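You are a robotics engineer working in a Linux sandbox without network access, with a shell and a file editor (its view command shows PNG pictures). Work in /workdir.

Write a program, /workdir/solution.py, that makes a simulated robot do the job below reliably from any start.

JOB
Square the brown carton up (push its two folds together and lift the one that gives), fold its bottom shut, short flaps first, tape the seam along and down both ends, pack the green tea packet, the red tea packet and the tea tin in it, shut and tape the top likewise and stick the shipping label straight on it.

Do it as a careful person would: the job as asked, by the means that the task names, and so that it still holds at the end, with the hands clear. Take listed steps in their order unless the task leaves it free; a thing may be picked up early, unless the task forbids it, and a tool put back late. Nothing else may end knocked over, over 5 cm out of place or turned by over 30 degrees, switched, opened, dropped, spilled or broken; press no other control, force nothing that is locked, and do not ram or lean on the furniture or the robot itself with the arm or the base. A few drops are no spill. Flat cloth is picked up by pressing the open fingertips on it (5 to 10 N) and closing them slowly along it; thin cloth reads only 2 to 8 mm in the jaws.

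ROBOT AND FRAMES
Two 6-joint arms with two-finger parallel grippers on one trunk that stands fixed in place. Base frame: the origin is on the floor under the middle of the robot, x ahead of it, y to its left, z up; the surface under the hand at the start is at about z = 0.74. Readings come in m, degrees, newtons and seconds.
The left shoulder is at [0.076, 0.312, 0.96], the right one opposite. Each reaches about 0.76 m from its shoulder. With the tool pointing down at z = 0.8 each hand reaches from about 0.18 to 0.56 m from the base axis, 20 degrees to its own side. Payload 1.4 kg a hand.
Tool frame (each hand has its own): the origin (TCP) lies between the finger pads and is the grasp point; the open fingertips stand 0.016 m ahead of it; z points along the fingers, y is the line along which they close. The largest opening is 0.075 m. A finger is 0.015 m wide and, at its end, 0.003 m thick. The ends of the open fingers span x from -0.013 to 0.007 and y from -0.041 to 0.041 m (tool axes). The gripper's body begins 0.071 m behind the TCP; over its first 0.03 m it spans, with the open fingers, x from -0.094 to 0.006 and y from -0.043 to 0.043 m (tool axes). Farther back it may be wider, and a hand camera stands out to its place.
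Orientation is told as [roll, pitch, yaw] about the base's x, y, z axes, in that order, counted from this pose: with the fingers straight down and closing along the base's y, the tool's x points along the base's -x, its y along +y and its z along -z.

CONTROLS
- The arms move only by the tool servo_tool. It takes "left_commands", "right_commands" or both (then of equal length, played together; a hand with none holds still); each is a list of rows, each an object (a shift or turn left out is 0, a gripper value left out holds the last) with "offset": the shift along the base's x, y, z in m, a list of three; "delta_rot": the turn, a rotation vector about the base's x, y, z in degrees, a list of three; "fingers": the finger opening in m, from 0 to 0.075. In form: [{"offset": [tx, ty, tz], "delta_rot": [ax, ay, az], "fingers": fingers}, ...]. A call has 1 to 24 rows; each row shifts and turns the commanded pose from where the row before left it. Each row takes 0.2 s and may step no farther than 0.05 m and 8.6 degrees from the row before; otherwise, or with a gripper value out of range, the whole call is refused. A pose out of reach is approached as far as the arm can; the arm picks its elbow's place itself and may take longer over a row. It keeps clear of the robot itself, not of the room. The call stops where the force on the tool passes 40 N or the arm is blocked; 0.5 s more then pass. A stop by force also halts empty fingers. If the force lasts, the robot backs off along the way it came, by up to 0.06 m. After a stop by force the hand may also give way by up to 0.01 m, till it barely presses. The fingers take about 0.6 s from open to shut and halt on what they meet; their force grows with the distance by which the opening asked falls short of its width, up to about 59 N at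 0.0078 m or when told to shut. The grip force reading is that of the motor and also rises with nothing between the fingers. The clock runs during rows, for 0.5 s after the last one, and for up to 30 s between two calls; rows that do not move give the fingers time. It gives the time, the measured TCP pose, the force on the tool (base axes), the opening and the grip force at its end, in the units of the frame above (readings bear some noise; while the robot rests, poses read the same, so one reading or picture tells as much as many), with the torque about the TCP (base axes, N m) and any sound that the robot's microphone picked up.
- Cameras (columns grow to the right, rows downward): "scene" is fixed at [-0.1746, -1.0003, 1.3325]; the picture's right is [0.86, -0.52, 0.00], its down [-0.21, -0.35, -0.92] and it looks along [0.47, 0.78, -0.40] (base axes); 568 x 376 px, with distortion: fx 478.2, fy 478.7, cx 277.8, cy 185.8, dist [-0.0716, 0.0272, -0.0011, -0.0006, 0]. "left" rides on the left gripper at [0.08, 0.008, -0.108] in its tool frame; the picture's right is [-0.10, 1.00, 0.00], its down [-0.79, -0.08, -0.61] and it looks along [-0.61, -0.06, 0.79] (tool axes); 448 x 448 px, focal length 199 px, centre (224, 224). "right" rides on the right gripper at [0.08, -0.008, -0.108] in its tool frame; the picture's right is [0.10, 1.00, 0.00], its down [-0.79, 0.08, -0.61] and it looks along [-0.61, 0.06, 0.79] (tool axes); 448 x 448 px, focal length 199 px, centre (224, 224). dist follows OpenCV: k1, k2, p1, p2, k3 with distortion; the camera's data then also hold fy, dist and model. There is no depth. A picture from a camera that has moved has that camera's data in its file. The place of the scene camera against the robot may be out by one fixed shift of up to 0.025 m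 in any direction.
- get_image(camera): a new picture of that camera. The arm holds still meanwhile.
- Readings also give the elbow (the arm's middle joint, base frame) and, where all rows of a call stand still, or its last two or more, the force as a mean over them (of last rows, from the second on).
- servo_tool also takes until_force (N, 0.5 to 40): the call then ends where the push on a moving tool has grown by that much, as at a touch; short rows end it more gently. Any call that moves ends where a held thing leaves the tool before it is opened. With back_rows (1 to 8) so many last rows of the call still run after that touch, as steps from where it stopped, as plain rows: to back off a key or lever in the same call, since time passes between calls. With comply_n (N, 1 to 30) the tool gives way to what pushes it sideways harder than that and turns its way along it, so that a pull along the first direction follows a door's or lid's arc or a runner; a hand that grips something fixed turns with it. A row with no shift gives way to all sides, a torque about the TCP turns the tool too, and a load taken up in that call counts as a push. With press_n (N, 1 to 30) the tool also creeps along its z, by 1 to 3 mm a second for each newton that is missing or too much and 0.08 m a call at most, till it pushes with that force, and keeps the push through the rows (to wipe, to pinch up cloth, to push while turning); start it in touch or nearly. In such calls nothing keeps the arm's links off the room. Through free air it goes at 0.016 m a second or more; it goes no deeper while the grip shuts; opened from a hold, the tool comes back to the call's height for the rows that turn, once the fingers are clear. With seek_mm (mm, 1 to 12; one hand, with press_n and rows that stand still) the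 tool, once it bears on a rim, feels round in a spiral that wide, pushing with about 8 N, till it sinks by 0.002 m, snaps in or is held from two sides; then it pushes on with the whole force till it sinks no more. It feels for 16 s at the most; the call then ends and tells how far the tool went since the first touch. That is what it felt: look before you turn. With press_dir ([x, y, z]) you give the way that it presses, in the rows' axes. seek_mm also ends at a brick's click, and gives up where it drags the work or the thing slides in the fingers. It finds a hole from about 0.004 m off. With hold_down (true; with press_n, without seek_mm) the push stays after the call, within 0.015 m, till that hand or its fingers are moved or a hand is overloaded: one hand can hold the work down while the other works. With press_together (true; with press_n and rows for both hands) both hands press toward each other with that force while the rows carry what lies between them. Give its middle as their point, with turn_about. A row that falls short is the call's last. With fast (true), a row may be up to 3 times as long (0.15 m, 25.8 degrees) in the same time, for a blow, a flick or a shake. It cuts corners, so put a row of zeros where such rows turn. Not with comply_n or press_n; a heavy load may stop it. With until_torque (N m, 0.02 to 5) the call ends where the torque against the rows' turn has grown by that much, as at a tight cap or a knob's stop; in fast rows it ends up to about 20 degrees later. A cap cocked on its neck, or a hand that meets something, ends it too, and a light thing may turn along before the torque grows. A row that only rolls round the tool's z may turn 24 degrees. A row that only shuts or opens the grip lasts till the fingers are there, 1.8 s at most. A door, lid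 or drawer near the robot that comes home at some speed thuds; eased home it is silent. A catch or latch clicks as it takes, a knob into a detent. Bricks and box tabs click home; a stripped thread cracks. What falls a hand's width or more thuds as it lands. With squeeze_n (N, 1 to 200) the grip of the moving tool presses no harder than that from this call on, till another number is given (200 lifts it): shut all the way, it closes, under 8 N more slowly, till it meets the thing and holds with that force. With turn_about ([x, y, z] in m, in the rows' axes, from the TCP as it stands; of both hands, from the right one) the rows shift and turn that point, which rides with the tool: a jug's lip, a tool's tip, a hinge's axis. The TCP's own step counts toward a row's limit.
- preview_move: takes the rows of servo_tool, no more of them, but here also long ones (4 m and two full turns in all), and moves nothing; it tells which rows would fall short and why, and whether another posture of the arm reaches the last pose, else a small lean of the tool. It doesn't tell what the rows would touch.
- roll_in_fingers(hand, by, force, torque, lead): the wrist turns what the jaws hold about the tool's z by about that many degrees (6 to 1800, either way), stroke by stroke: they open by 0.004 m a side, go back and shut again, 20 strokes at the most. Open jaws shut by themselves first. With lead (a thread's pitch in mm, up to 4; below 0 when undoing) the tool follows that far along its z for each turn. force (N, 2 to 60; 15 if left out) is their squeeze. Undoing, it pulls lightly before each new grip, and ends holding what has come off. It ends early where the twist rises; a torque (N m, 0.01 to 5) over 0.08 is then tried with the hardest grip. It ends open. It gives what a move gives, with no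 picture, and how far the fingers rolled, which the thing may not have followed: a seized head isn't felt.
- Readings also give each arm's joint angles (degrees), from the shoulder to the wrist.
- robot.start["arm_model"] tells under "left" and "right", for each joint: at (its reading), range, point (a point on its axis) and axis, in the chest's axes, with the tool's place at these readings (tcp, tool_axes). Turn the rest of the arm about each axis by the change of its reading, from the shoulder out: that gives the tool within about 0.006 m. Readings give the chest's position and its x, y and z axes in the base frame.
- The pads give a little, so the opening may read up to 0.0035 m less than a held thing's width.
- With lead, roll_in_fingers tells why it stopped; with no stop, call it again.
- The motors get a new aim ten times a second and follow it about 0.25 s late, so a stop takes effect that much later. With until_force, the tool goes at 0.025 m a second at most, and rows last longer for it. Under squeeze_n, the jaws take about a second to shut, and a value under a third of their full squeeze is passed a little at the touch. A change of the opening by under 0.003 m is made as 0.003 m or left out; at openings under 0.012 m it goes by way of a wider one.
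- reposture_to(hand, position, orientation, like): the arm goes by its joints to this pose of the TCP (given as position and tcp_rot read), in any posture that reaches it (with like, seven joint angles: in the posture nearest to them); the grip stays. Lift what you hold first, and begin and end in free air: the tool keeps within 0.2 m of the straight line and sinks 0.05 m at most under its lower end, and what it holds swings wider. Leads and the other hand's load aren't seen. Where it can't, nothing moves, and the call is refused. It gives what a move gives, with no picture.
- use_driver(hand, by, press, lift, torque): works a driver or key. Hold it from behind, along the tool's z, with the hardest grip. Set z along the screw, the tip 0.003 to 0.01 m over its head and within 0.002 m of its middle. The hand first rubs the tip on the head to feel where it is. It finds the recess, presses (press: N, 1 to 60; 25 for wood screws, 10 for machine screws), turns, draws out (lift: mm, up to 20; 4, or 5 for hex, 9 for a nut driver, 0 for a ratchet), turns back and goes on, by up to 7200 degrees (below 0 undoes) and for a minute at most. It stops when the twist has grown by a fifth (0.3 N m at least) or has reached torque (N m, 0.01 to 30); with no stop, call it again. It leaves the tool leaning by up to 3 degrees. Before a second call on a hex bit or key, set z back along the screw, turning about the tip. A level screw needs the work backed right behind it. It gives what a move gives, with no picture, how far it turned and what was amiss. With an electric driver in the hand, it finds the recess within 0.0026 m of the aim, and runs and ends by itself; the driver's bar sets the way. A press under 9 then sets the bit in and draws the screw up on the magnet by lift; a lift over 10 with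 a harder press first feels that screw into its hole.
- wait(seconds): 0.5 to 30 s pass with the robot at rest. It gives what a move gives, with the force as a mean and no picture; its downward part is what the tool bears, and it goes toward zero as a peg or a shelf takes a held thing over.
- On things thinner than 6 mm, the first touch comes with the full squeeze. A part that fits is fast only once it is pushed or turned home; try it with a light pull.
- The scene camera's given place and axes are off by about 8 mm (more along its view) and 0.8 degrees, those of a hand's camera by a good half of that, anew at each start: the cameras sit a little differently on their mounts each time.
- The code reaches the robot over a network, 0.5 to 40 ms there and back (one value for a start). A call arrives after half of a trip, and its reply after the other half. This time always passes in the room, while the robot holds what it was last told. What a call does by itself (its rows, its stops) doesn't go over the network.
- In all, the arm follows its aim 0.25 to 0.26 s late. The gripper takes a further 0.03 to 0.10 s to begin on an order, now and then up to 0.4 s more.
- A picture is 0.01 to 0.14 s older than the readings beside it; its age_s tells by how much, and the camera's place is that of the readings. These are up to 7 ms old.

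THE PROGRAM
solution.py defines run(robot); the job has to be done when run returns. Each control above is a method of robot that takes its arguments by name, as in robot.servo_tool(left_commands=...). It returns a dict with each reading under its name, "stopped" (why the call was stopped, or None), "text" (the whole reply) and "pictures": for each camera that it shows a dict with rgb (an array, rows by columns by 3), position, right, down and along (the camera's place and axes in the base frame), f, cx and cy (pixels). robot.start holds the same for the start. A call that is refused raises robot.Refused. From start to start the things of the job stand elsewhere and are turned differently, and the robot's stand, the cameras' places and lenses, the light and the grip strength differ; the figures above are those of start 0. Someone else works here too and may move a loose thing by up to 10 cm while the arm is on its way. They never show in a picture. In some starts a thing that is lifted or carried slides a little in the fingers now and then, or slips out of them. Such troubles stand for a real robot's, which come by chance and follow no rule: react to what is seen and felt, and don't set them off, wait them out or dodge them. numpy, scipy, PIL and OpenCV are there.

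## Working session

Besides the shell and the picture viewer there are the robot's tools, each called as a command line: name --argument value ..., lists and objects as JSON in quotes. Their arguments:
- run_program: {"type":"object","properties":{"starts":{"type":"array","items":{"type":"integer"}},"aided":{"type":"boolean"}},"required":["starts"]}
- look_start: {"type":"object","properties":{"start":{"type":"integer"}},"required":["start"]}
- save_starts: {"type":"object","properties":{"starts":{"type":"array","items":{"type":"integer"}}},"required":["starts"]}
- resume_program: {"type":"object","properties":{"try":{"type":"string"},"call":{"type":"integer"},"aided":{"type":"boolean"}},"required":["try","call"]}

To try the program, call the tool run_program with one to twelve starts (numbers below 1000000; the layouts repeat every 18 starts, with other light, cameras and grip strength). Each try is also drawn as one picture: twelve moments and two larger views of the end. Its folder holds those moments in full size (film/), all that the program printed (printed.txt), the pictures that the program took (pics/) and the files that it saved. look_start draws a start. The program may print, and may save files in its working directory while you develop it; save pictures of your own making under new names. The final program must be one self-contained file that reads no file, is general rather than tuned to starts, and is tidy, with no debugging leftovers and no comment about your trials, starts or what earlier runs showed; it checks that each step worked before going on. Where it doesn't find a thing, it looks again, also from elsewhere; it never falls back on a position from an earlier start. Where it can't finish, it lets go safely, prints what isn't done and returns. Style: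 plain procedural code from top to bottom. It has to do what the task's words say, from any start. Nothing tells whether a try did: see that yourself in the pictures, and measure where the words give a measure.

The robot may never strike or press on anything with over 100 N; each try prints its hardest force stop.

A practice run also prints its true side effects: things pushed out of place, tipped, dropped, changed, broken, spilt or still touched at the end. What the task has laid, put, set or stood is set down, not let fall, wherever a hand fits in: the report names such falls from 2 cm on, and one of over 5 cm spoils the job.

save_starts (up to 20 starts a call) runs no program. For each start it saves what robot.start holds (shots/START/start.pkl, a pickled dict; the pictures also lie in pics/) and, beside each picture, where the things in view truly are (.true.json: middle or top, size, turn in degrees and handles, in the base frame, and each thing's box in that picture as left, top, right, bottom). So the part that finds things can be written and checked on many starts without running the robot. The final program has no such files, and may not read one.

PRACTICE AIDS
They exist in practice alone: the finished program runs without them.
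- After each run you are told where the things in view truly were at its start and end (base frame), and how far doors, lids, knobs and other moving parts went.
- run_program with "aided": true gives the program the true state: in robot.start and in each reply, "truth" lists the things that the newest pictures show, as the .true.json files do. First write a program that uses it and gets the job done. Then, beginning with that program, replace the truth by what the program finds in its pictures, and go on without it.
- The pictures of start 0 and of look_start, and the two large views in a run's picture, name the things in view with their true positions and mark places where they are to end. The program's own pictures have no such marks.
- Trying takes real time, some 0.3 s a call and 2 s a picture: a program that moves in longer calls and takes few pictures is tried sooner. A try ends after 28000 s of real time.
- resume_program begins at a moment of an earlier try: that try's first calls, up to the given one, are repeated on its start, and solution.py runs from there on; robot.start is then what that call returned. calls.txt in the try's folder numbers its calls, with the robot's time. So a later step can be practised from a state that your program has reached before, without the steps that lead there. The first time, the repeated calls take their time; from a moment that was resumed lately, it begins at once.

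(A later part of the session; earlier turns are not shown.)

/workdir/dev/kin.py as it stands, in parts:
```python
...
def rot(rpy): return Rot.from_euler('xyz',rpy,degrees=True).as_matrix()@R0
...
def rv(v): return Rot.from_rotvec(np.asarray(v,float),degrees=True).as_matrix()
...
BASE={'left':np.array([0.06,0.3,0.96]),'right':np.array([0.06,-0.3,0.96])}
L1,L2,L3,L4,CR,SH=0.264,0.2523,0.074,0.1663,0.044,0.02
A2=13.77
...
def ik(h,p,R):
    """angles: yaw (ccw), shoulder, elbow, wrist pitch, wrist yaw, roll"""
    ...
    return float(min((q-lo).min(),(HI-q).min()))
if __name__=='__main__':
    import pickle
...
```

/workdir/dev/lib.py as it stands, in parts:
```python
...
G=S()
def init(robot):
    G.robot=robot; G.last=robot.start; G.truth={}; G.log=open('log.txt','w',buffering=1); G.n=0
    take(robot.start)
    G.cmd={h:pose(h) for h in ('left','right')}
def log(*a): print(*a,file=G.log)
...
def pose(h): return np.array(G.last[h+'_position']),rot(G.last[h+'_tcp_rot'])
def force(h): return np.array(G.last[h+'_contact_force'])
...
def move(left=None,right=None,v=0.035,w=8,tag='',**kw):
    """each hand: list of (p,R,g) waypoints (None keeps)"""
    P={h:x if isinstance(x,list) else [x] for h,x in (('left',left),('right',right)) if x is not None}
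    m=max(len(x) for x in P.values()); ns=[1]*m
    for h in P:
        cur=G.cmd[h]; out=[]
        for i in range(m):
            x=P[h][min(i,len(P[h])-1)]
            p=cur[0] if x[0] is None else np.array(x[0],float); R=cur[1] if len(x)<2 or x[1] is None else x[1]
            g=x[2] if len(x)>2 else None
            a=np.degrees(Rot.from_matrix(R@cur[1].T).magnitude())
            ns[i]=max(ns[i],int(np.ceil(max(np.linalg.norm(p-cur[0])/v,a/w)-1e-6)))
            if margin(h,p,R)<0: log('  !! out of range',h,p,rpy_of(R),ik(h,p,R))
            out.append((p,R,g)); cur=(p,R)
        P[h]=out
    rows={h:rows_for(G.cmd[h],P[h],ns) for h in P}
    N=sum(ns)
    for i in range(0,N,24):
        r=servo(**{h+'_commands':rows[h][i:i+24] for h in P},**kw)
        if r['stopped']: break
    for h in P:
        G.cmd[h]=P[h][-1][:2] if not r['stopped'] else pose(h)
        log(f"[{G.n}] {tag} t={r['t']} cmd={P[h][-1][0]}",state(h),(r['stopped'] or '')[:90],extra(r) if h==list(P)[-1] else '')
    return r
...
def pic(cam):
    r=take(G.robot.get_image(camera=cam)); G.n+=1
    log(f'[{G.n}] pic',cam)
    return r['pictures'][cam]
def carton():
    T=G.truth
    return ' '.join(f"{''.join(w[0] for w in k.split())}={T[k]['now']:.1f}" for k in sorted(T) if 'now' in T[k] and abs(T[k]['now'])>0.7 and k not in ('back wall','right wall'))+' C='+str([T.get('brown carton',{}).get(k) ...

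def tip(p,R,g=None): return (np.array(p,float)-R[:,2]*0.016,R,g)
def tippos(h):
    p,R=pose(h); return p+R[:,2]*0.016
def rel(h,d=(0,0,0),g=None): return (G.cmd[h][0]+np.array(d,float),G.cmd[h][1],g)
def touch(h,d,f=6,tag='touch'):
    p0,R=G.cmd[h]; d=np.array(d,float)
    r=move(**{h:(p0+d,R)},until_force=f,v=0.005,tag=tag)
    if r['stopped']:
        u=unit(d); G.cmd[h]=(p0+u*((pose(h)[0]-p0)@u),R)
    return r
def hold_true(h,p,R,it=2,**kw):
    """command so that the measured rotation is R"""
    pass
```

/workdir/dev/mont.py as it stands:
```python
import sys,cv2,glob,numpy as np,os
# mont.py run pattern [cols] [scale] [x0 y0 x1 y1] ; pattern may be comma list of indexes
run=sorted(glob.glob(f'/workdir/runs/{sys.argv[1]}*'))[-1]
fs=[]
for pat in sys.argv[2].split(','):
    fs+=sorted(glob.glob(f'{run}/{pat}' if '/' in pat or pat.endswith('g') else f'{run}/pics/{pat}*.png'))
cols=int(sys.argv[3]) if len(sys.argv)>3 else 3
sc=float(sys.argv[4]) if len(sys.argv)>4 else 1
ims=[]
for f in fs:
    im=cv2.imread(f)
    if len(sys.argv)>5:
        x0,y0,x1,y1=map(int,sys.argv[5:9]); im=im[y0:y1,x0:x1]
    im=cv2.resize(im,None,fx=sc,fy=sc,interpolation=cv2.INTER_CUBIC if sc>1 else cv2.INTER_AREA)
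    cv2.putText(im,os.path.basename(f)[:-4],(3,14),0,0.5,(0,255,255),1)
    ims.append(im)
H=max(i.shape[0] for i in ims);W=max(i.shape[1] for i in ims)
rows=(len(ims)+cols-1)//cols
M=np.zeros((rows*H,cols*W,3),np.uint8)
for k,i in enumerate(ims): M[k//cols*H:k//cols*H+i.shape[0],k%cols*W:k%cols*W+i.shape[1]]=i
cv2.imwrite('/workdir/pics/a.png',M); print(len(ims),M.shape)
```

```bash
cd /workdir; cat > dev/lg.sh <<'EOF'
#!/bin/bash
# lg.sh run [from] [to]
f=$(ls -d /workdir/runs/$1* | tail -1)/log.txt
sed -E 's/cmd=\[[^]]*\] //; s/ g=0\.0\/[0-9.]*//; s/stopped in row ([0-9]+) \((l|r)[a-z]* hand\): the force on the tool changed by as much as was asked; the c?/TOUCH/; s/, /,/g; s/  +/ /g' $f | grep -v '] pic' | sed -n "${2:-1},${3:-9999}p" | cut -c1-${W:-200}
EOF
chmod +x dev/lg.sh; dev/lg.sh 007; python3 dev/mont.py 007 '0*[1-9]*_left,0*[1-9]*_right' 6 1 110 110 340 300
```

```text
[1] t=4.7 l p=[0.3944,0.0065,0.8857] r=[-24.9,-19.9,-0.7] F=[-1.0,0.8,0.8] 
[1] t=4.7 r p=[0.4472,-0.2128,0.8172] r=[0.2,-9.6,-0.4] F=[0.5,-0.2,1.4] g=0.0751/0.0 lw=2.0 C=[[0.43,-0.141,0.742],-91.0,0]
[2] t=5.5 r p=[0.4433,-0.2129,0.7848] r=[0.0,-8.7,-0.4] F=[-0.2,-0.5,0.7] g=0.0751/0.1 lw=2.0 C=[[0.43,-0.141,0.742],-91.0,0]
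[3] touch t=7.0 r p=[0.4467,-0.2135,0.7701] r=[0.0,-9.6,-0.4] F=[3.8,2.4,2.7] g=0.0747/0.1 TOUCH lw=2.0 C=[[0.43,-0.141,0.745],-91.0,2]
[4] t=7.7 r p=[0.4466,-0.2137,0.7698] r=[0.0,-9.6,-0.4] F=[3.7,2.3,5.6] g=0.0747/0.2 lw=2.0 C=[[0.43,-0.141,0.745],-91.0,2]
[5] t=9.2 r p=[0.3826,-0.2165,0.7698] r=[-0.6,-10.8,0.9] F=[3.1,0.5,5.7] g=0.0751/0.0 lw=2.0 C=[[0.372,-0.147,0.744],-92.0,1]
[6] t=10.4 r p=[0.3789,-0.2165,0.8286] r=[-0.3,-10.5,0.3] F=[2.3,-1.0,-1.5] g=0.0599/0.1 lw=2.0 C=[[0.372,-0.146,0.742],-92.0,0]
==== 12 12 0.0 0.003 [ 0.3757 -0.0411 0.742 ] [ 0.3631 -0.4008 0.742 ]
[8] t=12.1 l p=[0.3714,-0.0278,0.8222] r=[-13.0,-15.3,-1.1] F=[-3.1,3.8,0.6] 
[8] t=12.1 r p=[0.3619,-0.4186,0.8165] r=[10.9,-14.9,-1.3] F=[-2.5,2.0,0.6] g=0.0329/0.1 lw=2.0 C=[[0.372,-0.146,0.742],-92.0,0]
[9] t=13.0 l p=[0.3671,-0.0228,0.7805] r=[-11.7,-14.2,-1.1] F=[0.4,-0.2,1.6] 
[9] t=13.0 r p=[0.3566,-0.4155,0.7757] r=[12.2,-13.8,-0.5] F=[0.9,-0.4,0.4] g=0.0196/0.2 lw=2.0 C=[[0.372,-0.146,0.742],-92.0,0]
[10] touch t=14.8 l p=[0.3701,-0.0254,0.76] r=[-12.2,-14.4,-0.9] F=[-2.8,2.5,0.4] TOUCH lw=2.0 C=[[0.372,-0.146,0.742],-92.0,0]
[11] touch t=16.7 r p=[0.3596,-0.4162,0.7552] r=[12.3,-14.4,-0.4] F=[-3.2,-0.3,0.8] TOUCH lw=2.0 C=[[0.372,-0.146,0.742],-92.0,0]
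[12] t=17.4 l p=[0.3696,-0.0261,0.7614] r=[-12.1,-14.6,-1.1] F=[2.6,-3.2,-1.6] 
[12] t=17.4 r p=[0.3609,-0.4171,0.7593] r=[12.0,-14.9,-0.4] F=[1.2,-0.3,-3.2] lw=2.0 C=[[0.372,-0.146,0.742],-92.0,0]
[13] t=18.1 l p=[0.3707,-0.0381,0.7639] r=[-12.3,-15.0,-1.5] F=[-3.2,3.8,0.5] 
[13] t=18.1 r p=[0.3587,-0.4063,0.7604] r=[11.9,-14.7,0.3] F=[2.6,-2.5,-2.3] lw=2.0 C=[[0.372,-0.142,0.742],-93.0,0]
[16] t=18.9 l p=[0.3701,-0.0393,0.7632] r=[-10.6,-14.5,-0.8] F=[-3.3,6.3,2.5] 
[16] t=18.9 r p=[0.3596,-0.4046,0.7587] r=[9.8,-14.7,1.1] F=[1.1,-5.1,1.4] lw=2.0 C=[[0.372,-0.142,0.742],-93.0,0]
[17] t=19.8 l p=[0.3677,-0.039,0.7616] r=[-9.5,-14.7,-0.4] F=[0.0,4.1,3.4] 
[17] t=19.8 r p=[0.3609,-0.4028,0.7588] r=[9.3,-15.2,0.3] F=[1.7,-6.0,2.4] lw=2.0 C=[[0.372,-0.141,0.742],-92.0,0]
[18] t=20.6 l p=[0.3671,-0.0394,0.7603] r=[-9.7,-14.9,-0.3] F=[2.9,5.1,8.9] 
[18] t=20.6 r p=[0.3625,-0.4015,0.7587] r=[9.6,-15.3,0.4] F=[-4.4,-6.1,3.3] lw=2.0 C=[[0.372,-0.14,0.742],-92.0,0]
[19] t=21.3 l p=[0.3668,-0.0398,0.7597] r=[-9.9,-15.0,-0.3] F=[0.1,9.5,12.3] 
[19] t=21.3 r p=[0.3638,-0.4007,0.7581] r=[10.0,-14.9,0.4] F=[-3.5,-7.4,6.3] lw=2.0 C=[[0.372,-0.14,0.742],-92.0,0]
[20] t=22.0 l p=[0.3667,-0.0403,0.7591] r=[-9.9,-15.0,-0.3] F=[-2.7,14.5,15.8] 
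[20] t=22.0 r p=[0.3645,-0.3993,0.7573] r=[10.0,-15.2,0.5] F=[-1.3,-14.9,11.5] lw=2.0 C=[[0.373,-0.14,0.742],-92.0,0]
[21] t=22.7 l p=[0.3662,-0.041,0.7588] r=[-10.0,-15.0,-0.4] F=[3.1,13.5,22.6] 
[21] t=22.7 r p=[0.3646,-0.3978,0.7569] r=[9.8,-15.0,0.9] F=[-6.3,-17.8,14.4] lw=2.0 C=[[0.373,-0.14,0.742],-92.0,0]
[22] t=23.4 l p=[0.3659,-0.0418,0.7578] r=[-9.7,-14.7,-0.6] F=[-2.7,22.2,27.9] 
[22] t=23.4 r p=[0.3641,-0.3966,0.7557] r=[9.8,-15.0,1.0] F=[-6.7,-21.5,19.0] lw=2.0 C=[[0.373,-0.14,0.742],-91.0,0]
[23] t=24.2 l p=[0.3653,-0.0421,0.7574] r=[-9.7,-14.8,-0.6] F=[2.8,21.4,33.5] 
[23] t=24.2 r p=[0.3634,-0.3947,0.7549] r=[9.6,-14.7,1.3] F=[-7.1,-23.4,22.0] lw=2.0 C=[[0.373,-0.14,0.742],-91.0,0]
[27] t=24.9 l p=[0.3667,-0.0383,0.7595] r=[-9.2,-15.0,-0.6] F=[0.3,3.9,8.5] stopped in row 1 (left hand): the force on the tool passed its limit at 41 N (the readings 
[27] t=24.9 r p=[0.3664,-0.4019,0.7562] r=[7.7,-15.2,1.6] F=[0.6,-3.2,4.7] stopped in row 1 (left hand): the force on the tool passed its limit at 41 N (the readings lw=2.0 C=[[0.373,-0.14,0.742],-91.
[28] t=25.8 l p=[0.3668,-0.0378,0.8135] r=[-8.2,-15.0,-1.0] F=[0.3,3.5,-2.2] 
[28] t=25.8 r p=[0.3686,-0.4025,0.8129] r=[6.8,-16.4,2.0] F=[1.2,-2.6,-1.9] lw=2.0 C=[[0.372,-0.14,0.795],-91.0,1]
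==== 35 38 0.002 0.006 [ 0.3738 -0.035 0.795 ] [ 0.3675 -0.395 0.795 ]
[30] t=27.1 l p=[0.3692,-0.0116,0.86] r=[-33.4,-14.0,0.9] F=[3.4,-2.2,-0.7] 
[30] t=27.1 r p=[0.3659,-0.416,0.8623] r=[37.1,-15.0,-0.2] F=[-3.0,2.1,0.0] lw=2.0 C=[[0.367,-0.136,0.742],-90.0,0]
[31] t=28.0 l p=[0.3658,-0.014,0.8208] r=[-34.5,-13.8,0.3] F=[0.5,0.8,1.8] 
[31] t=28.0 r p=[0.3581,-0.4079,0.8278] r=[39.8,-13.4,-0.1] F=[-1.0,0.1,1.4] lw=2.0 C=[[0.367,-0.136,0.742],-90.0,0]
[32] touch t=29.8 l p=[0.3691,-0.0161,0.7946] r=[-35.0,-14.5,0.5] F=[0.3,0.7,1.8] lw=2.0 C=[[0.367,-0.136,0.742],-90.0,0]
[33] touch t=31.5 r p=[0.3605,-0.4102,0.7962] r=[39.5,-13.9,-0.1] F=[-0.7,1.3,2.0] lw=2.0 C=[[0.367,-0.136,0.742],-90.0,0]
[34] t=32.2 l p=[0.3702,-0.0166,0.7957] r=[-35.2,-14.8,0.6] F=[0.0,0.0,-2.5] 
[34] t=32.2 r p=[0.3616,-0.4105,0.8004] r=[39.3,-14.2,0.1] F=[0.9,-1.3,-1.4] lw=2.0 C=[[0.367,-0.136,0.742],-90.0,0]
[35] t=32.9 l p=[0.3708,-0.0294,0.8001] r=[-35.9,-15.6,-0.3] F=[-2.2,2.7,1.0] 
[35] t=32.9 r p=[0.3572,-0.398,0.8022] r=[39.7,-13.8,0.6] F=[2.4,-3.7,-1.4] lw=2.0 C=[[0.367,-0.136,0.742],-90.0,0]
[38] t=33.7 l p=[0.3715,-0.0397,0.8017] r=[-35.6,-15.4,-0.2] F=[-3.1,2.5,0.1] 
[38] t=33.7 r p=[0.3581,-0.3893,0.8027] r=[38.5,-14.8,0.0] F=[2.6,-2.3,-0.6] ftf=0.9 lw=2.0 C=[[0.367,-0.136,0.742],-90.0,0]
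[39] t=34.5 l p=[0.3715,-0.0479,0.8007] r=[-35.1,-14.6,-0.2] F=[-3.1,2.7,1.1] 
[39] t=34.5 r p=[0.3599,-0.3828,0.803] r=[38.0,-15.2,-0.1] F=[3.1,-2.0,-2.3] ftf=0.9 lw=2.0 C=[[0.367,-0.136,0.742],-90.0,0]
[40] t=35.2 l p=[0.3712,-0.055,0.7986] r=[-34.6,-14.7,-0.2] F=[-3.0,3.1,0.9] 
[40] t=35.2 r p=[0.3598,-0.3746,0.8015] r=[37.8,-15.0,0.0] F=[1.4,-2.2,-1.4] ftf=0.9 lw=2.0 C=[[0.367,-0.136,0.742],-90.0,0]
[41] t=35.9 l p=[0.3696,-0.0598,0.7973] r=[-34.5,-14.5,0.0] F=[-3.6,2.6,1.6] 
[41] t=35.9 r p=[0.3589,-0.3671,0.8011] r=[37.7,-15.0,0.1] F=[2.0,-2.6,-1.6] ftf=0.9 lw=2.0 C=[[0.367,-0.136,0.742],-90.0,0]
[42] t=36.7 l p=[0.3675,-0.0675,0.7984] r=[-34.7,-14.7,0.0] F=[-2.0,3.2,1.7] 
[42] t=36.7 r p=[0.3598,-0.3595,0.8017] r=[37.5,-15.1,0.1] F=[2.4,-2.4,-1.7] ftf=0.9 lw=2.0 C=[[0.367,-0.136,0.742],-90.0,0]
[43] t=37.4 l p=[0.369,-0.0768,0.799] r=[-35.1,-15.2,0.1] F=[-2.6,3.8,1.1] 
[43] t=37.4 r p=[0.3588,-0.3517,0.8017] r=[38.1,-15.1,-0.2] F=[2.3,-2.0,-0.7] ftf=0.9 lw=2.0 C=[[0.367,-0.136,0.742],-90.0,0]
[44] t=38.2 l p=[0.3691,-0.0874,0.8013] r=[-35.5,-15.6,0.2] F=[-2.8,2.9,1.7] 
[44] t=38.2 r p=[0.3589,-0.3431,0.8007] r=[38.4,-14.9,0.2] F=[3.4,-3.1,-2.1] ftf=0.9 lw=2.0 C=[[0.367,-0.136,0.742],-90.0,0]
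[45] t=38.9 l p=[0.3704,-0.0965,0.8001] r=[-35.6,-15.5,0.2] F=[-3.3,2.8,0.7] 
[45] t=38.9 r p=[0.3586,-0.3334,0.8007] r=[38.2,-15.0,0.1] F=[2.4,-2.5,-2.3] ftf=0.9 lw=2.0 C=[[0.367,-0.136,0.742],-90.0,0]
[49] t=39.6 l p=[0.3705,-0.0871,0.7969] r=[-35.2,-14.6,0.6] F=[2.4,-2.6,-2.3] 
[49] t=39.6 r p=[0.3573,-0.3427,0.8002] r=[38.7,-14.8,-0.2] F=[-2.4,2.3,0.8] ftf=0.9 lw=2.0 C=[[0.367,-0.136,0.742],-90.0,0]
[50] t=40.6 l p=[0.3739,-0.0894,0.8619] r=[-36.6,-15.9,0.7] F=[-0.6,-0.8,-1.7] 
[50] t=40.6 r p=[0.3564,-0.3422,0.8565] r=[38.9,-15.2,0.2] F=[1.3,0.7,-1.8] ftf=0.9 lw=2.0 C=[[0.367,-0.136,0.742],-90.0,0]
==== 35 38 0.0 0.001 [ 0.367 -0.031 0.742] [ 0.367 -0.391 0.742]
[52] t=41.8 l p=[0.3629,-0.0097,0.8081] r=[-34.5,-13.9,0.6] F=[3.3,-2.7,-1.4] 
[52] t=41.8 r p=[0.3647,-0.4036,0.8133] r=[39.9,-15.1,-0.6] F=[-2.9,4.2,2.0] lw=2.0 C=[[0.367,-0.136,0.742],-90.0,0]
[53] t=42.7 l p=[0.3595,-0.0091,0.7697] r=[-34.6,-13.9,0.3] F=[0.8,-0.6,1.7] 
[53] t=42.7 r p=[0.3609,-0.4033,0.7744] r=[40.5,-13.8,-0.6] F=[0.6,-0.3,0.7] lw=2.0 C=[[0.367,-0.136,0.742],-90.0,0]
[54] touch t=44.2 l p=[0.3605,-0.0116,0.7592] r=[-35.6,-14.1,0.3] F=[2.6,1.0,2.2] TOUCH lw=2.0 C=[[0.367,-0.136,0.742],-90.0,0]
[55] touch t=46.0 r p=[0.362,-0.4022,0.7541] r=[41.2,-14.0,-1.2] F=[0.9,-3.9,1.2] TOUCH lw=2.0 C=[[0.367,-0.136,0.745],-90.0,2]
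[56] t=46.8 l p=[0.3609,-0.0141,0.7614] r=[-35.8,-14.4,0.0] F=[1.2,-0.6,-3.1] 
[56] t=46.8 r p=[0.3627,-0.4032,0.7564] r=[41.0,-14.1,-1.2] F=[3.1,-2.8,-2.6] lw=2.0 C=[[0.367,-0.136,0.744],-90.0,1]
[57] t=47.6 l p=[0.3617,-0.0211,0.7626] r=[-35.1,-14.8,-0.4] F=[-2.9,6.1,4.6] 
[57] t=47.6 r p=[0.3604,-0.395,0.7573] r=[39.9,-14.3,0.0] F=[1.5,-6.1,1.6] lw=2.0 C=[[0.369,-0.13,0.743],-91.0,1]
[60] t=48.4 l p=[0.3612,-0.0228,0.7602] r=[-33.2,-14.8,-0.4] F=[-3.0,12.0,8.9] 
[60] t=48.4 r p=[0.3606,-0.3931,0.7592] r=[36.9,-15.4,0.4] F=[-0.6,-13.2,11.1] lw=2.0 C=[[0.369,-0.13,0.742],-91.0,0]
[61] t=49.1 l p=[0.3601,-0.0235,0.7588] r=[-33.0,-14.4,0.2] F=[-1.4,17.1,16.6] 
[61] t=49.1 r p=[0.3598,-0.3908,0.7589] r=[35.9,-14.6,0.7] F=[-3.2,-17.6,15.2] g=0.0004/1.3 lw=2.0 C=[[0.369,-0.13,0.742],-91.0,0]
[62] t=50.2 l p=[0.3609,-0.0226,0.759] r=[-33.0,-13.8,1.1] F=[0.7,7.1,8.9] stopped in row 1 (left hand): the force on the tool passed its limit at 42 N (the readings 
[62] t=50.2 r p=[0.361,-0.3936,0.76] r=[35.5,-14.7,0.7] F=[1.7,-8.6,8.2] stopped in row 1 (left hand): the force on the tool passed its limit at 42 N (the readings lw=2.0 C=[[0.369,-0.13,0.742],-91.0,
[66] t=50.9 l p=[0.3613,-0.012,0.7597] r=[-35.3,-15.2,0.8] F=[2.4,-2.2,-1.9] 
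[66] t=50.9 r p=[0.3609,-0.4064,0.7584] r=[37.2,-14.7,-0.2] F=[-3.0,1.9,0.7] lw=2.0 C=[[0.369,-0.13,0.742],-91.0,0]
[67] t=51.9 l p=[0.3636,-0.0126,0.8206] r=[-36.1,-16.6,0.4] F=[0.5,-0.4,-2.0] 
[67] t=51.9 r p=[0.3612,-0.4053,0.818] r=[37.6,-15.1,0.0] F=[0.5,-0.1,-2.5] lw=2.0 C=[[0.369,-0.13,0.742],-91.0,0]
12 (380, 1380, 3)
```

View /workdir/pics/a.png

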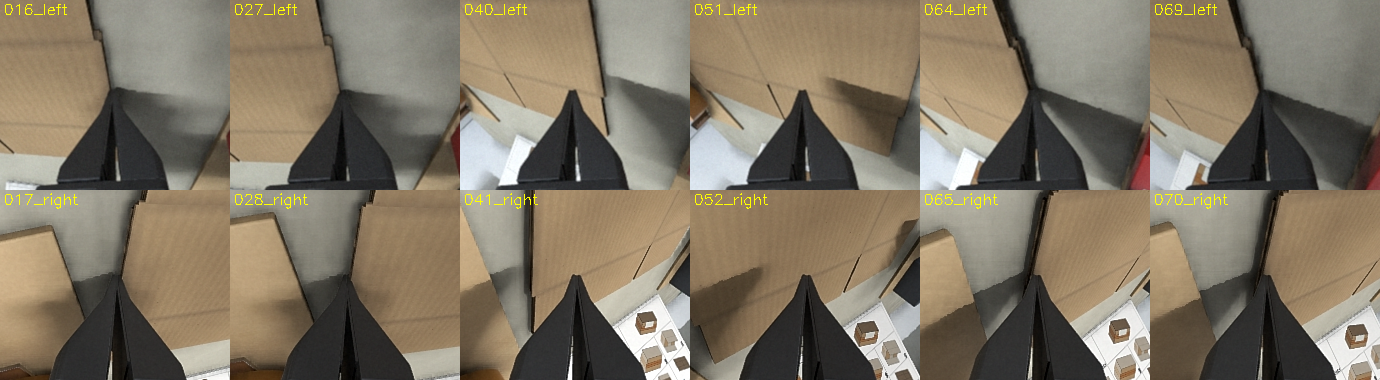

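```bash
cd /workdir; python3 - <<'EOF'
s=open('dev/lib.py').read()
s=s[:s.index('def hold_true')]
s+='''
def err(h,p,R):
    pm,Rm=pose(h)
    return np.asarray(p)-pm,Rot.from_matrix(R@Rm.T).as_rotvec(degrees=True)
def corr(h,p,R,push=(0,0,0),k=0.9,free=None):
    e,w=err(h,p,R)
    if free is not None: e=e-free*(e@free)
    return (G.cmd[h][0]+k*e+np.asarray(push),rv(k*w)@G.cmd[h][1])
def note(*a): print(f'[{G.n}]',*a,file=G.notes)
def brief(h): return f"{h[0]} tip={tippos(h).round(4)} r={np.round(G.last[h+'_tcp_rot']).astype(int)} F={np.round(force(h)).astype(int)}"
def both(tag=''): note(tag,brief('left'),brief('right'),carton())
'''
s=s.replace("G.n=0","G.n=0; G.notes=open('notes.txt','w',buffering=1)")
open('dev/lib.py','w').write(s)
EOF
cat > solution.py <<'EOF'
import sys; sys.path.insert(0,'/workdir/dev')
from lib import *
def run(robot):
    init(robot)
    Y=np.array([0,1.,0])
    move(left=(None,None,0.0),right=(None,None,0.0),squeeze_n=10)
    for rl,rr,hl,hr in ((35,5,0.0,0.002),(35,38,0.0,0.006),(35,38,0.0,0.003),(35,38,0.002,0.007)):
        pic('scene')
        c=np.array(G.truth['brown carton']['centre']); a=np.radians(G.truth['brown carton']['yaw']); u=np.array([np.cos(a),np.sin(a),0]); c[2]=0.742
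        A=c-0.105*u; C=c+0.255*u
        note('====',rl,rr,hl,hr,A,C)
        RL=rot([-rl,-15,0]); RR=rot([rr,-15,0])
        move(left=tip(A+[0,0.014,0.06],RL),right=tip(C+[0,-0.02,0.06],RR))
        tl=tip(A+[0,0.014,0.018],RL);tr=tip(C+[0,-0.02,0.018],RR)
        move(left=tl,right=tr)
        move(left=corr('left',*tl[:2]),right=corr('right',*tr[:2]))
        touch('left',[0,0,-0.03]);touch('right',[0,0,-0.03])
        pl=pose('left')[0]+[0,0,hl];pr=pose('right')[0]+[0,0,hr]
        both('touch')
        move(left=rel('left',[0,0,hl+0.001]),right=rel('right',[0,0,hr+0.003]))
        for k in range(4):
            move(left=corr('left',pl,RL,[0,-0.002,0],free=Y),right=corr('right',pr,RR,[0,0.009,0],free=Y))
        both('pinch');pic('left');pic('right')
        for k in range(9):
            pr[2]+=0.003
            r=move(left=corr('left',pl,RL,[0,-0.006,0],free=Y),right=corr('right',pr,RR,[0,0.007,0],free=Y))
            if k>2: both()
            if r['stopped'] or G.truth['left wall']['now']>8 or abs(force('right')[1])>33: break
        pic('left');pic('right')
        if G.truth['left wall']['now']>8: break
        move(left=(pose('left')[0]+[0,0.01,0.002],RL),right=(pose('right')[0]+[0,-0.015,-0.01],RR))
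        move(left=rel('left',[0,0.01,0.0]),right=rel('right',[0,-0.015,0.0]))
        move(left=rel('left',[0,0,0.06]),right=rel('right',[0,0,0.06]))
    pic('scene')
EOF
```

```text
(no output)
```

resume_program --try "007_start0" --call 6 --aided true

```text
start 0: the program ran to its end; ended at 75 s after 91 calls; force stops 4, the hardest at 45 N; side effects: none; picture: runs/008_start0/film.png
truly, at the start (base frame, m): brown carton middle [0.43, -0.141, 0.742], turned -91.0 degrees; tea packet middle [0.379, 0.246, 0.768], turned -91.0 degrees; brown carton inside top [0.385, -0.141, 0.818], turned -91.0 degrees; tea packet middle [0.376, 0.084, 0.768], turned -91.0 degrees; tea tin middle [0.378, 0.165, 0.768], turned -91.0 degrees; shipping label middle [0.548, 0.162, 0.823], turned -91.0 degrees; brown carton left bottom flap middle [0.345, -0.11, 0.748], turned to 0.0 degrees (shut 90.0, open 0.0); brown carton front bottom flap middle [0.341, -0.14, 0.742], turned to 0.0 degrees (shut 90.0, open 0.0); brown carton left wall middle [0.43, -0.111, 0.748], turned to 2.0 degrees (shut 90.0, open 0.0); brown carton back bottom flap middle [0.339, -0.29, 0.751], turned to 0.0 degrees (shut 90.0, open 0.0); brown carton left top flap middle [0.515, -0.112, 0.748], turned to 0.0 degrees (shut 90.0, open 0.0); brown carton back wall middle [0.427, -0.291, 0.751], turned to 178.0 degrees (shut 90.0, open 0.0); brown carton right bottom flap middle [0.342, -0.32, 0.744], turned to -0.0 degrees (shut 90.0, open 0.0); brown carton front top flap middle [0.519, -0.143, 0.742], turned to 0.0 degrees (shut 90.0, open 0.0); brown carton right wall middle [0.427, -0.321, 0.744], turned to 2.0 degrees (shut 90.0, open 0.0); brown carton back top flap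 middle [0.516, -0.292, 0.751], turned to 0.0 degrees (shut 90.0, open 0.0)
truly, at the end (base frame, m): brown carton middle [0.378, -0.114, 0.742], turned -89.0 degrees; tea packet middle [0.379, 0.246, 0.768], turned -91.0 degrees; brown carton inside top [0.334, -0.115, 0.818], turned -89.0 degrees; tea packet middle [0.377, 0.093, 0.768], turned -94.0 degrees; tea tin middle [0.378, 0.165, 0.768], turned -91.0 degrees; shipping label middle [0.548, 0.162, 0.823], turned -91.0 degrees; brown carton left wall middle [0.378, -0.084, 0.748], turned to 2.0 degrees (shut 90.0, open 0.0); brown carton right wall middle [0.38, -0.295, 0.744], turned to 2.0 degrees (shut 90.0, open 0.0); brown carton left top flap middle [0.463, -0.083, 0.748], turned to -0.0 degrees (shut 90.0, open 0.0); brown carton right top flap middle [0.465, -0.293, 0.744], turned to 0.1 degrees (shut 90.0, open 0.0); brown carton back wall middle [0.38, -0.264, 0.751], turned to 178.0 degrees (shut 90.0, open 0.0); brown carton left bottom flap middle [0.293, -0.085, 0.748], turned to 0.0 degrees (shut 90.0, open 0.0); brown carton right bottom flap middle [0.295, -0.295, 0.744], turned to -0.0 degrees (shut 90.0, open 0.0); parts board middle [0.501, -0.509, 0.744], turned -81.0 degrees; red tape gun middle [0.499, -0.506, 0.777], turned 9.0 degrees; brown carton back top flap middle [0.469, -0.263, 0.751], turned to 0.1 degrees (shut 90.0, open 0.0)
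truly, parts that move: brown carton left bottom flap turns from 90 (shut) to 0 (open) degrees: 0 at the start, 0 to 0 on the way, 0 at the end; brown carton front bottom flap turns from 90 (shut) to 0 (open) degrees: 0 at the start, 0 to 0.2 on the way, 0.2 at the end; brown carton left wall turns from 90 (shut) to 0 (open) degrees: 2 at the start, 2 to 2.6 on the way, 2 at the end; brown carton back bottom flap turns from 90 (shut) to 0 (open) degrees: 0 at the start, 0 to 0.1 on the way, 0.1 at the end; brown carton left top flap turns from 90 (shut) to 0 (open) degrees: 0 at the start, 0 to 0 on the way, -0 at the end; brown carton back wall turns from 90 (shut) to 0 (open) degrees: 178 at the start, 177.4 to 178 on the way, 178 at the end; brown carton right bottom flap turns from 90 (shut) to 0 (open) degrees: -0 at the start, -0 to -0 on the way, -0 at the end; brown carton front top flap turns from 90 (shut) to 0 (open) degrees: 0 at the start, 0 to 0 on the way, 0 at the end
```

```bash
cd /workdir; cat > dev/nt.sh <<'EOF'
#!/bin/bash
f=$(ls -d /workdir/runs/$1* | tail -1)/notes.txt
sed -E 's/, /,/g; s/  +/ /g; s/\[ /[/g' $f | sed -n "${2:-1},${3:-9999}p" | cut -c1-${W:-220}
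EOF
chmod +x dev/nt.sh; ls runs; dev/nt.sh 008; python3 dev/mont.py 008 '0*[1-9]*_left,0*[1-9]*_right' 8 1 140 130 310 260
```

```text
002_start6
003_start0
004_start0
005_start0
006_start0
007_start0
008_start0
[2] ==== 35 5 0.0 0.002 [0.3757 -0.0411 0.742 ] [0.3631 -0.4008 0.742 ]
[7] touch l tip=[0.3768 -0.0283 0.7469] r=[-36 -15 0] F=[-1 2 1] r tip=[0.3632 -0.4217 0.7412] r=[5 -15 0] F=[2 -1 3] lw=2.0 C=[[0.372,-0.146,0.742],-92.0,0]
[12] pinch l tip=[0.3778 -0.0343 0.7467] r=[-35 -15 0] F=[-3 4 3] r tip=[0.3654 -0.3948 0.7441] r=[2 -15 1] F=[-1 -4 2] lw=2.0 C=[[0.372,-0.134,0.742],-92.0,0]
[18] l tip=[0.3754 -0.0369 0.7447] r=[-33 -14 0] F=[-3 26 27] r tip=[0.3666 -0.3902 0.7558] r=[3 -16 1] F=[0 -13 -2] lw=2.0 C=[[0.374,-0.133,0.745],-92.0,2]
[19] l tip=[0.3771 -0.0349 0.7458] r=[-33 -14 0] F=[-1 7 8] r tip=[0.3679 -0.3945 0.7568] r=[2 -16 1] F=[-2 -2 2] lw=2.0 C=[[0.374,-0.134,0.745],-92.0,2]
[25] ==== 35 38 0.0 0.006 [0.3777 -0.0301 0.742 ] [0.3651 -0.3898 0.742 ]
[30] touch l tip=[0.3786 -0.0183 0.7466] r=[-36 -15 0] F=[0 0 2] r tip=[0.367 -0.4084 0.7372] r=[39 -15 0] F=[2 -4 1] lw=2.0 C=[[0.374,-0.135,0.742],-92.0,0]
[35] pinch l tip=[0.3785 -0.0243 0.7458] r=[-34 -14 0] F=[-4 6 7] r tip=[0.3684 -0.3823 0.7407] r=[36 -15 1] F=[1 -8 2] lw=2.0 C=[[0.374,-0.125,0.743],-92.0,1]
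[41] l tip=[0.3776 -0.0249 0.7456] r=[-34 -14 0] F=[-1 7 8] r tip=[0.3711 -0.3826 0.7485] r=[35 -16 1] F=[-2 0 1] lw=2.6 C=[[0.375,-0.125,0.745],-91.0,0]
[47] ==== 35 38 0.0 0.003 [0.3768 -0.02 0.742 ] [0.3705 -0.38 0.742 ]
[52] touch l tip=[0.378 -0.0102 0.7469] r=[-36 -16 0] F=[-1 0 2] r tip=[0.3716 -0.399 0.7375] r=[39 -15 0] F=[-1 -1 0] lw=2.0 C=[[0.375,-0.125,0.742],-91.0,0]
[57] pinch l tip=[0.3776 -0.015 0.7459] r=[-34 -15 0] F=[-3 5 4] r tip=[0.3726 -0.3723 0.7376] r=[36 -15 1] F=[0 -10 4] lw=2.0 C=[[0.375,-0.115,0.742],-91.0,0]
[63] l tip=[0.3774 -0.0155 0.7457] r=[-33 -14 0] F=[0 6 8] r tip=[0.3765 -0.3731 0.7447] r=[35 -17 2] F=[1 -2 -1] lw=2.0 C=[[0.376,-0.115,0.744],-90.0,1]
[69] ==== 35 38 0.002 0.007 [0.376 -0.011 0.742] [0.376 -0.371 0.742]
[74] touch l tip=[0.3787 -0.0045 0.7474] r=[-37 -15 0] F=[0 0 0] r tip=[0.377 -0.3893 0.7371] r=[38 -15 0] F=[-1 2 1] lw=2.0 C=[[0.376,-0.116,0.742],-90.0,0]
[79] pinch l tip=[0.3782 -0.0098 0.749 ] r=[-34 -14 0] F=[-4 9 10] r tip=[0.3773 -0.3656 0.7426] r=[35 -15 1] F=[-2 -9 4] lw=2.0 C=[[0.376,-0.109,0.742],-90.0,0]
[85] l tip=[0.3791 -0.0153 0.7494] r=[-34 -14 0] F=[0 4 8] r tip=[0.3843 -0.3712 0.7438] r=[34 -18 2] F=[1 -3 0] lw=2.0 C=[[0.378,-0.114,0.742],-90.0,0]
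14 (260, 1360, 3)
```

View /workdir/pics/a.png

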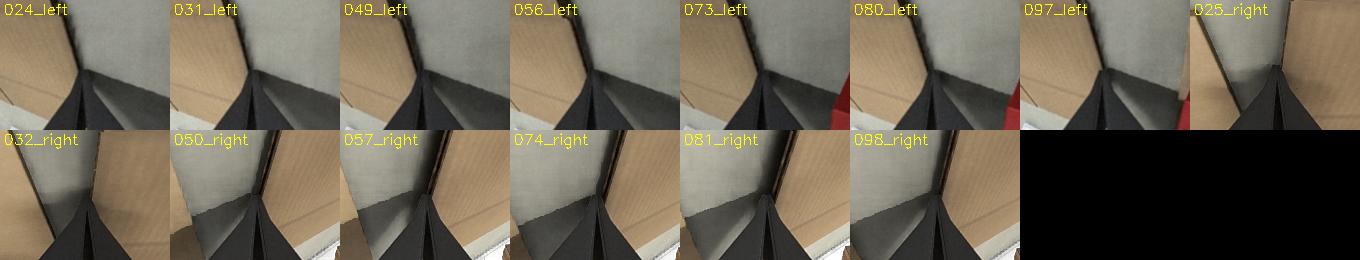

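```bash
cd /workdir; python3 - <<'EOF'
s=open('dev/lib.py').read()
s=s.replace("""        log(f"[{G.n}] {tag}""","""        G.rec.write(json.dumps(dict(n=G.n,h=h,tag=tag,cp=list(G.cmd[h][0]),cr=list(Rot.from_matrix(G.cmd[h][1]).as_rotvec()),stopped=r['stopped'],**{k:r[h+'_'+k] for k in ('position','tcp_rot','contact_force','wrist_torque','joint angles','finger_gap')}))+'\\n')
        log(f"[{G.n}] {tag}""")
s=s.replace("G.n=0;","G.n=0; G.rec=open('rec.jsonl','w',buffering=1);")
open('dev/lib.py','w').write(s)
EOF
cat > solution.py <<'EOF'
import sys; sys.path.insert(0,'/workdir/dev')
from lib import *
def run(robot):
    init(robot)
    RL=rot([0,-75,-80])
    move(left=([0.33,0.12,0.98],RL),right=([0.35,-0.02,0.88],rot([0,0,0]),0.0),squeeze_n=10)
    move(left=([0.34,0.07,1.0],RL),right=([0.35,-0.02,0.88],rot([0,0,0]),0.0))
    pic('left')
    move(right=([0.35,-0.02,0.88],rot([0,0,-90]),0.0)); pic('left')
    move(right=([0.35,-0.02,0.88],rot([0,0,-90]),0.075)); move(right=(None,None)); pic('left')
    move(left=([0.35,0.2,1.0],RL),right=([0.35,-0.08,0.88],rot([0,0,0]),0.0))
    move(right=([0.42,-0.13,0.85],rot([0,0,0]),0.0)); pic('left')
    rng=np.random.default_rng(0)
    for p,R in (([0.43,-0.015,0.76],rot([20,-15,0])),([0.33,-0.42,0.76],rot([0,-20,0]))):
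        move(right=tip(np.array(p)+[0,0,0.07],R));move(right=tip(p,R))
        touch('right',[0,0,-0.035])
        p0=G.cmd['right'][0]
        for k in range(16):
            d=np.array([rng.uniform(-.012,.012),rng.uniform(-.012,.012),-rng.uniform(.006,.012)])
            r=move(right=[(p0+d,rv(rng.uniform(-3,3,3))@R)]*3,tag='cal')
            if r['stopped']: G.cmd['right']=pose('right')
        move(right=(p0,R));move(right=(p0+[0,0,0.08],R))
EOF
```

```text
(no output)
```

run_program --starts '[0]'

```text
start 0: the program ran to its end; ended at 62 s after 53 calls; force stops 4, the hardest at 57 N; side effects: none; picture: runs/009_start0/film.png
truly, at the start (base frame, m): brown carton middle [0.43, -0.141, 0.742], turned -91.0 degrees; tea packet middle [0.379, 0.246, 0.768], turned -91.0 degrees; brown carton inside top [0.385, -0.141, 0.818], turned -91.0 degrees; tea packet middle [0.376, 0.084, 0.768], turned -91.0 degrees; tea tin middle [0.378, 0.165, 0.768], turned -91.0 degrees; shipping label middle [0.548, 0.162, 0.823], turned -91.0 degrees; brown carton left bottom flap middle [0.345, -0.11, 0.748], turned to 0.0 degrees (shut 90.0, open 0.0); brown carton front bottom flap middle [0.341, -0.14, 0.742], turned to 0.0 degrees (shut 90.0, open 0.0); brown carton left wall middle [0.43, -0.111, 0.748], turned to 2.0 degrees (shut 90.0, open 0.0); brown carton back bottom flap middle [0.339, -0.29, 0.751], turned to 0.0 degrees (shut 90.0, open 0.0); brown carton left top flap middle [0.515, -0.112, 0.748], turned to 0.0 degrees (shut 90.0, open 0.0); brown carton back wall middle [0.427, -0.291, 0.751], turned to 178.0 degrees (shut 90.0, open 0.0); brown carton right bottom flap middle [0.342, -0.32, 0.744], turned to -0.0 degrees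 (shut 90.0, open 0.0); brown carton front top flap middle [0.519, -0.143, 0.742], turned to 0.0 degrees (shut 90.0, open 0.0); brown carton right wall middle [0.427, -0.321, 0.744], turned to 2.0 degrees (shut 90.0, open 0.0); brown carton back top flap middle [0.516, -0.292, 0.751], turned to 0.0 degrees (shut 90.0, open 0.0)
truly, at the end (base frame, m): tea packet middle [0.379, 0.246, 0.768], turned -91.0 degrees; brown carton inside top [0.385, -0.141, 0.818], turned -91.0 degrees; tea packet middle [0.376, 0.084, 0.768], turned -91.0 degrees; tea tin middle [0.378, 0.165, 0.768], turned -91.0 degrees; shipping label middle [0.548, 0.162, 0.823], turned -91.0 degrees; brown carton right bottom flap middle [0.342, -0.32, 0.744], turned to -0.0 degrees (shut 90.0, open 0.0); brown carton back bottom flap middle [0.339, -0.29, 0.751], turned to 0.0 degrees (shut 90.0, open 0.0); brown carton right wall middle [0.427, -0.321, 0.744], turned to 2.0 degrees (shut 90.0, open 0.0); brown carton back wall middle [0.427, -0.291, 0.751], turned to 178.0 degrees (shut 90.0, open 0.0); parts board middle [0.501, -0.509, 0.744], turned -81.0 degrees; red tape gun middle [0.499, -0.506, 0.777], turned 9.0 degrees; brown carton right top flap middle [0.512, -0.323, 0.744], turned to -0.0 degrees (shut 90.0, open 0.0); brown carton back top flap middle [0.516, -0.292, 0.751], turned to 0.0 degrees (shut 90.0, open 0.0); parts board middle [0.478, 0.163, 0.744], turned -91.0 degrees; brown carton front bottom flap middle [0.341, -0.14, 0.742], turned to 0.0 degrees (shut 90.0, open 0.0); label feeder middle [0.574, 0.162, 0.785], turned -91.0 degrees
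truly, parts that move: brown carton left bottom flap turns from 90 (shut) to 0 (open) degrees: 0 at the start, 0 to 0 on the way, 0 at the end; brown carton front bottom flap turns from 90 (shut) to 0 (open) degrees: 0 at the start, 0 to 0 on the way, 0 at the end; brown carton left wall turns from 90 (shut) to 0 (open) degrees: 2 at the start, 2 to 2 on the way, 2 at the end; brown carton back bottom flap turns from 90 (shut) to 0 (open) degrees: 0 at the start, 0 to 0 on the way, 0 at the end; brown carton left top flap turns from 90 (shut) to 0 (open) degrees: 0 at the start, 0 to 0 on the way, 0 at the end; brown carton back wall turns from 90 (shut) to 0 (open) degrees: 178 at the start, 178 to 178 on the way, 178 at the end; brown carton right bottom flap turns from 90 (shut) to 0 (open) degrees: -0 at the start, -0 to -0 on the way, -0 at the end; brown carton front top flap turns from 90 (shut) to 0 (open) degrees: 0 at the start, 0 to 0 on the way, 0 at the end
```

```bash
cd /workdir; cat >> dev/kin.py <<'EOF'
EOF
python3 - <<'EOF'
import sys; sys.path.insert(0,'dev')
s=open('dev/kin.py').read()
s=s[:s.index("if __name__")]+'''
def fk(h,q):
    """returns p,R and the 6x6 Jacobian (per radian)"""
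    a,q2,q3,q4,q5,q6=np.radians(q)
    e=np.array([np.cos(a),np.sin(a),0]); n=np.array([-np.sin(a),np.cos(a),0]); Z=np.array([0,0,1.])
    d=lambda t: np.sin(t)*e+np.cos(t)*Z
    th=q2+q3+q4
    P2=BASE[h]+SH*e; P3=P2+L1*d(q2); P4=P3+L2*d(q2+q3-np.radians(A2)); W=P4+L3*d(th)
    s=q5-np.pi/2; z=np.cos(s)*d(th)+np.sin(s)*n; x0=d(th+np.pi/2)
    x=np.cos(q6)*x0+np.sin(q6)*np.cross(z,x0)
    p=W+L4*z+CR*x
    ax=[Z,n,n,n,np.cross(d(th),n),z]; pt=[BASE[h],P2,P3,P4,W,W]
    J=np.array([np.r_[np.cross(u,p-c),u] for u,c in zip(ax,pt)]).T
    return p,np.column_stack([x,np.cross(z,x),z]),J
'''
open('dev/kin.py','w').write(s)
from kin import *
import json
np.set_printoptions(precision=2,suppress=True,linewidth=200)
D=[];T=[]
for l in open('runs/009_start0/rec.jsonl'):
    r=json.loads(l)
    if r['tag']!='cal' or r['stopped']: continue
    h=r['h'];q=ik(h,np.array(r['position']),rot(r['tcp_rot']));qc=ik(h,np.array(r['cp']),Rot.from_rotvec(r['cr']).as_matrix())
    p,R,J=fk(h,q); assert np.abs(p-r['position']).max()<1e-6
    tau=-J.T@np.r_[r['contact_force'],r['wrist_torque']]
    D.append(np.radians(qc-q));T.append(tau)
D=np.array(D);T=np.array(T)
for j in range(6):
    k,b=np.polyfit(D[:,j],T[:,j],1);print(j+1,'k',round(k,1),'b',round(b,2),'res',np.std(T[:,j]-k*D[:,j]-b).round(2),'range',T[:,j].min().round(2),T[:,j].max().round(2), 'k0',(D[:,j]@T[:,j]/(D[:,j]@D[:,j])).round(1))
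EOF
python3 dev/mont.py 009 '0*[1-9]*_left' 2 1.7 0 0 448 300
```

```text
1 k 58.5 b 2.22 res 1.0 range -0.98 3.66 k0 -30.9
2 k 80.6 b 4.63 res 1.51 range 1.4 9.13 k0 272.3
3 k -8.2 b 2.45 res 1.08 range -0.34 4.01 k0 69.4
4 k 19.2 b 0.42 res 0.49 range -1.73 1.06 k0 12.4
5 k 12.3 b -0.02 res 0.2 range -0.81 0.98 k0 12.0
6 k 1.0 b -0.15 res 0.14 range -0.32 0.29 k0 0.1
4 (1020, 1524, 3)
```

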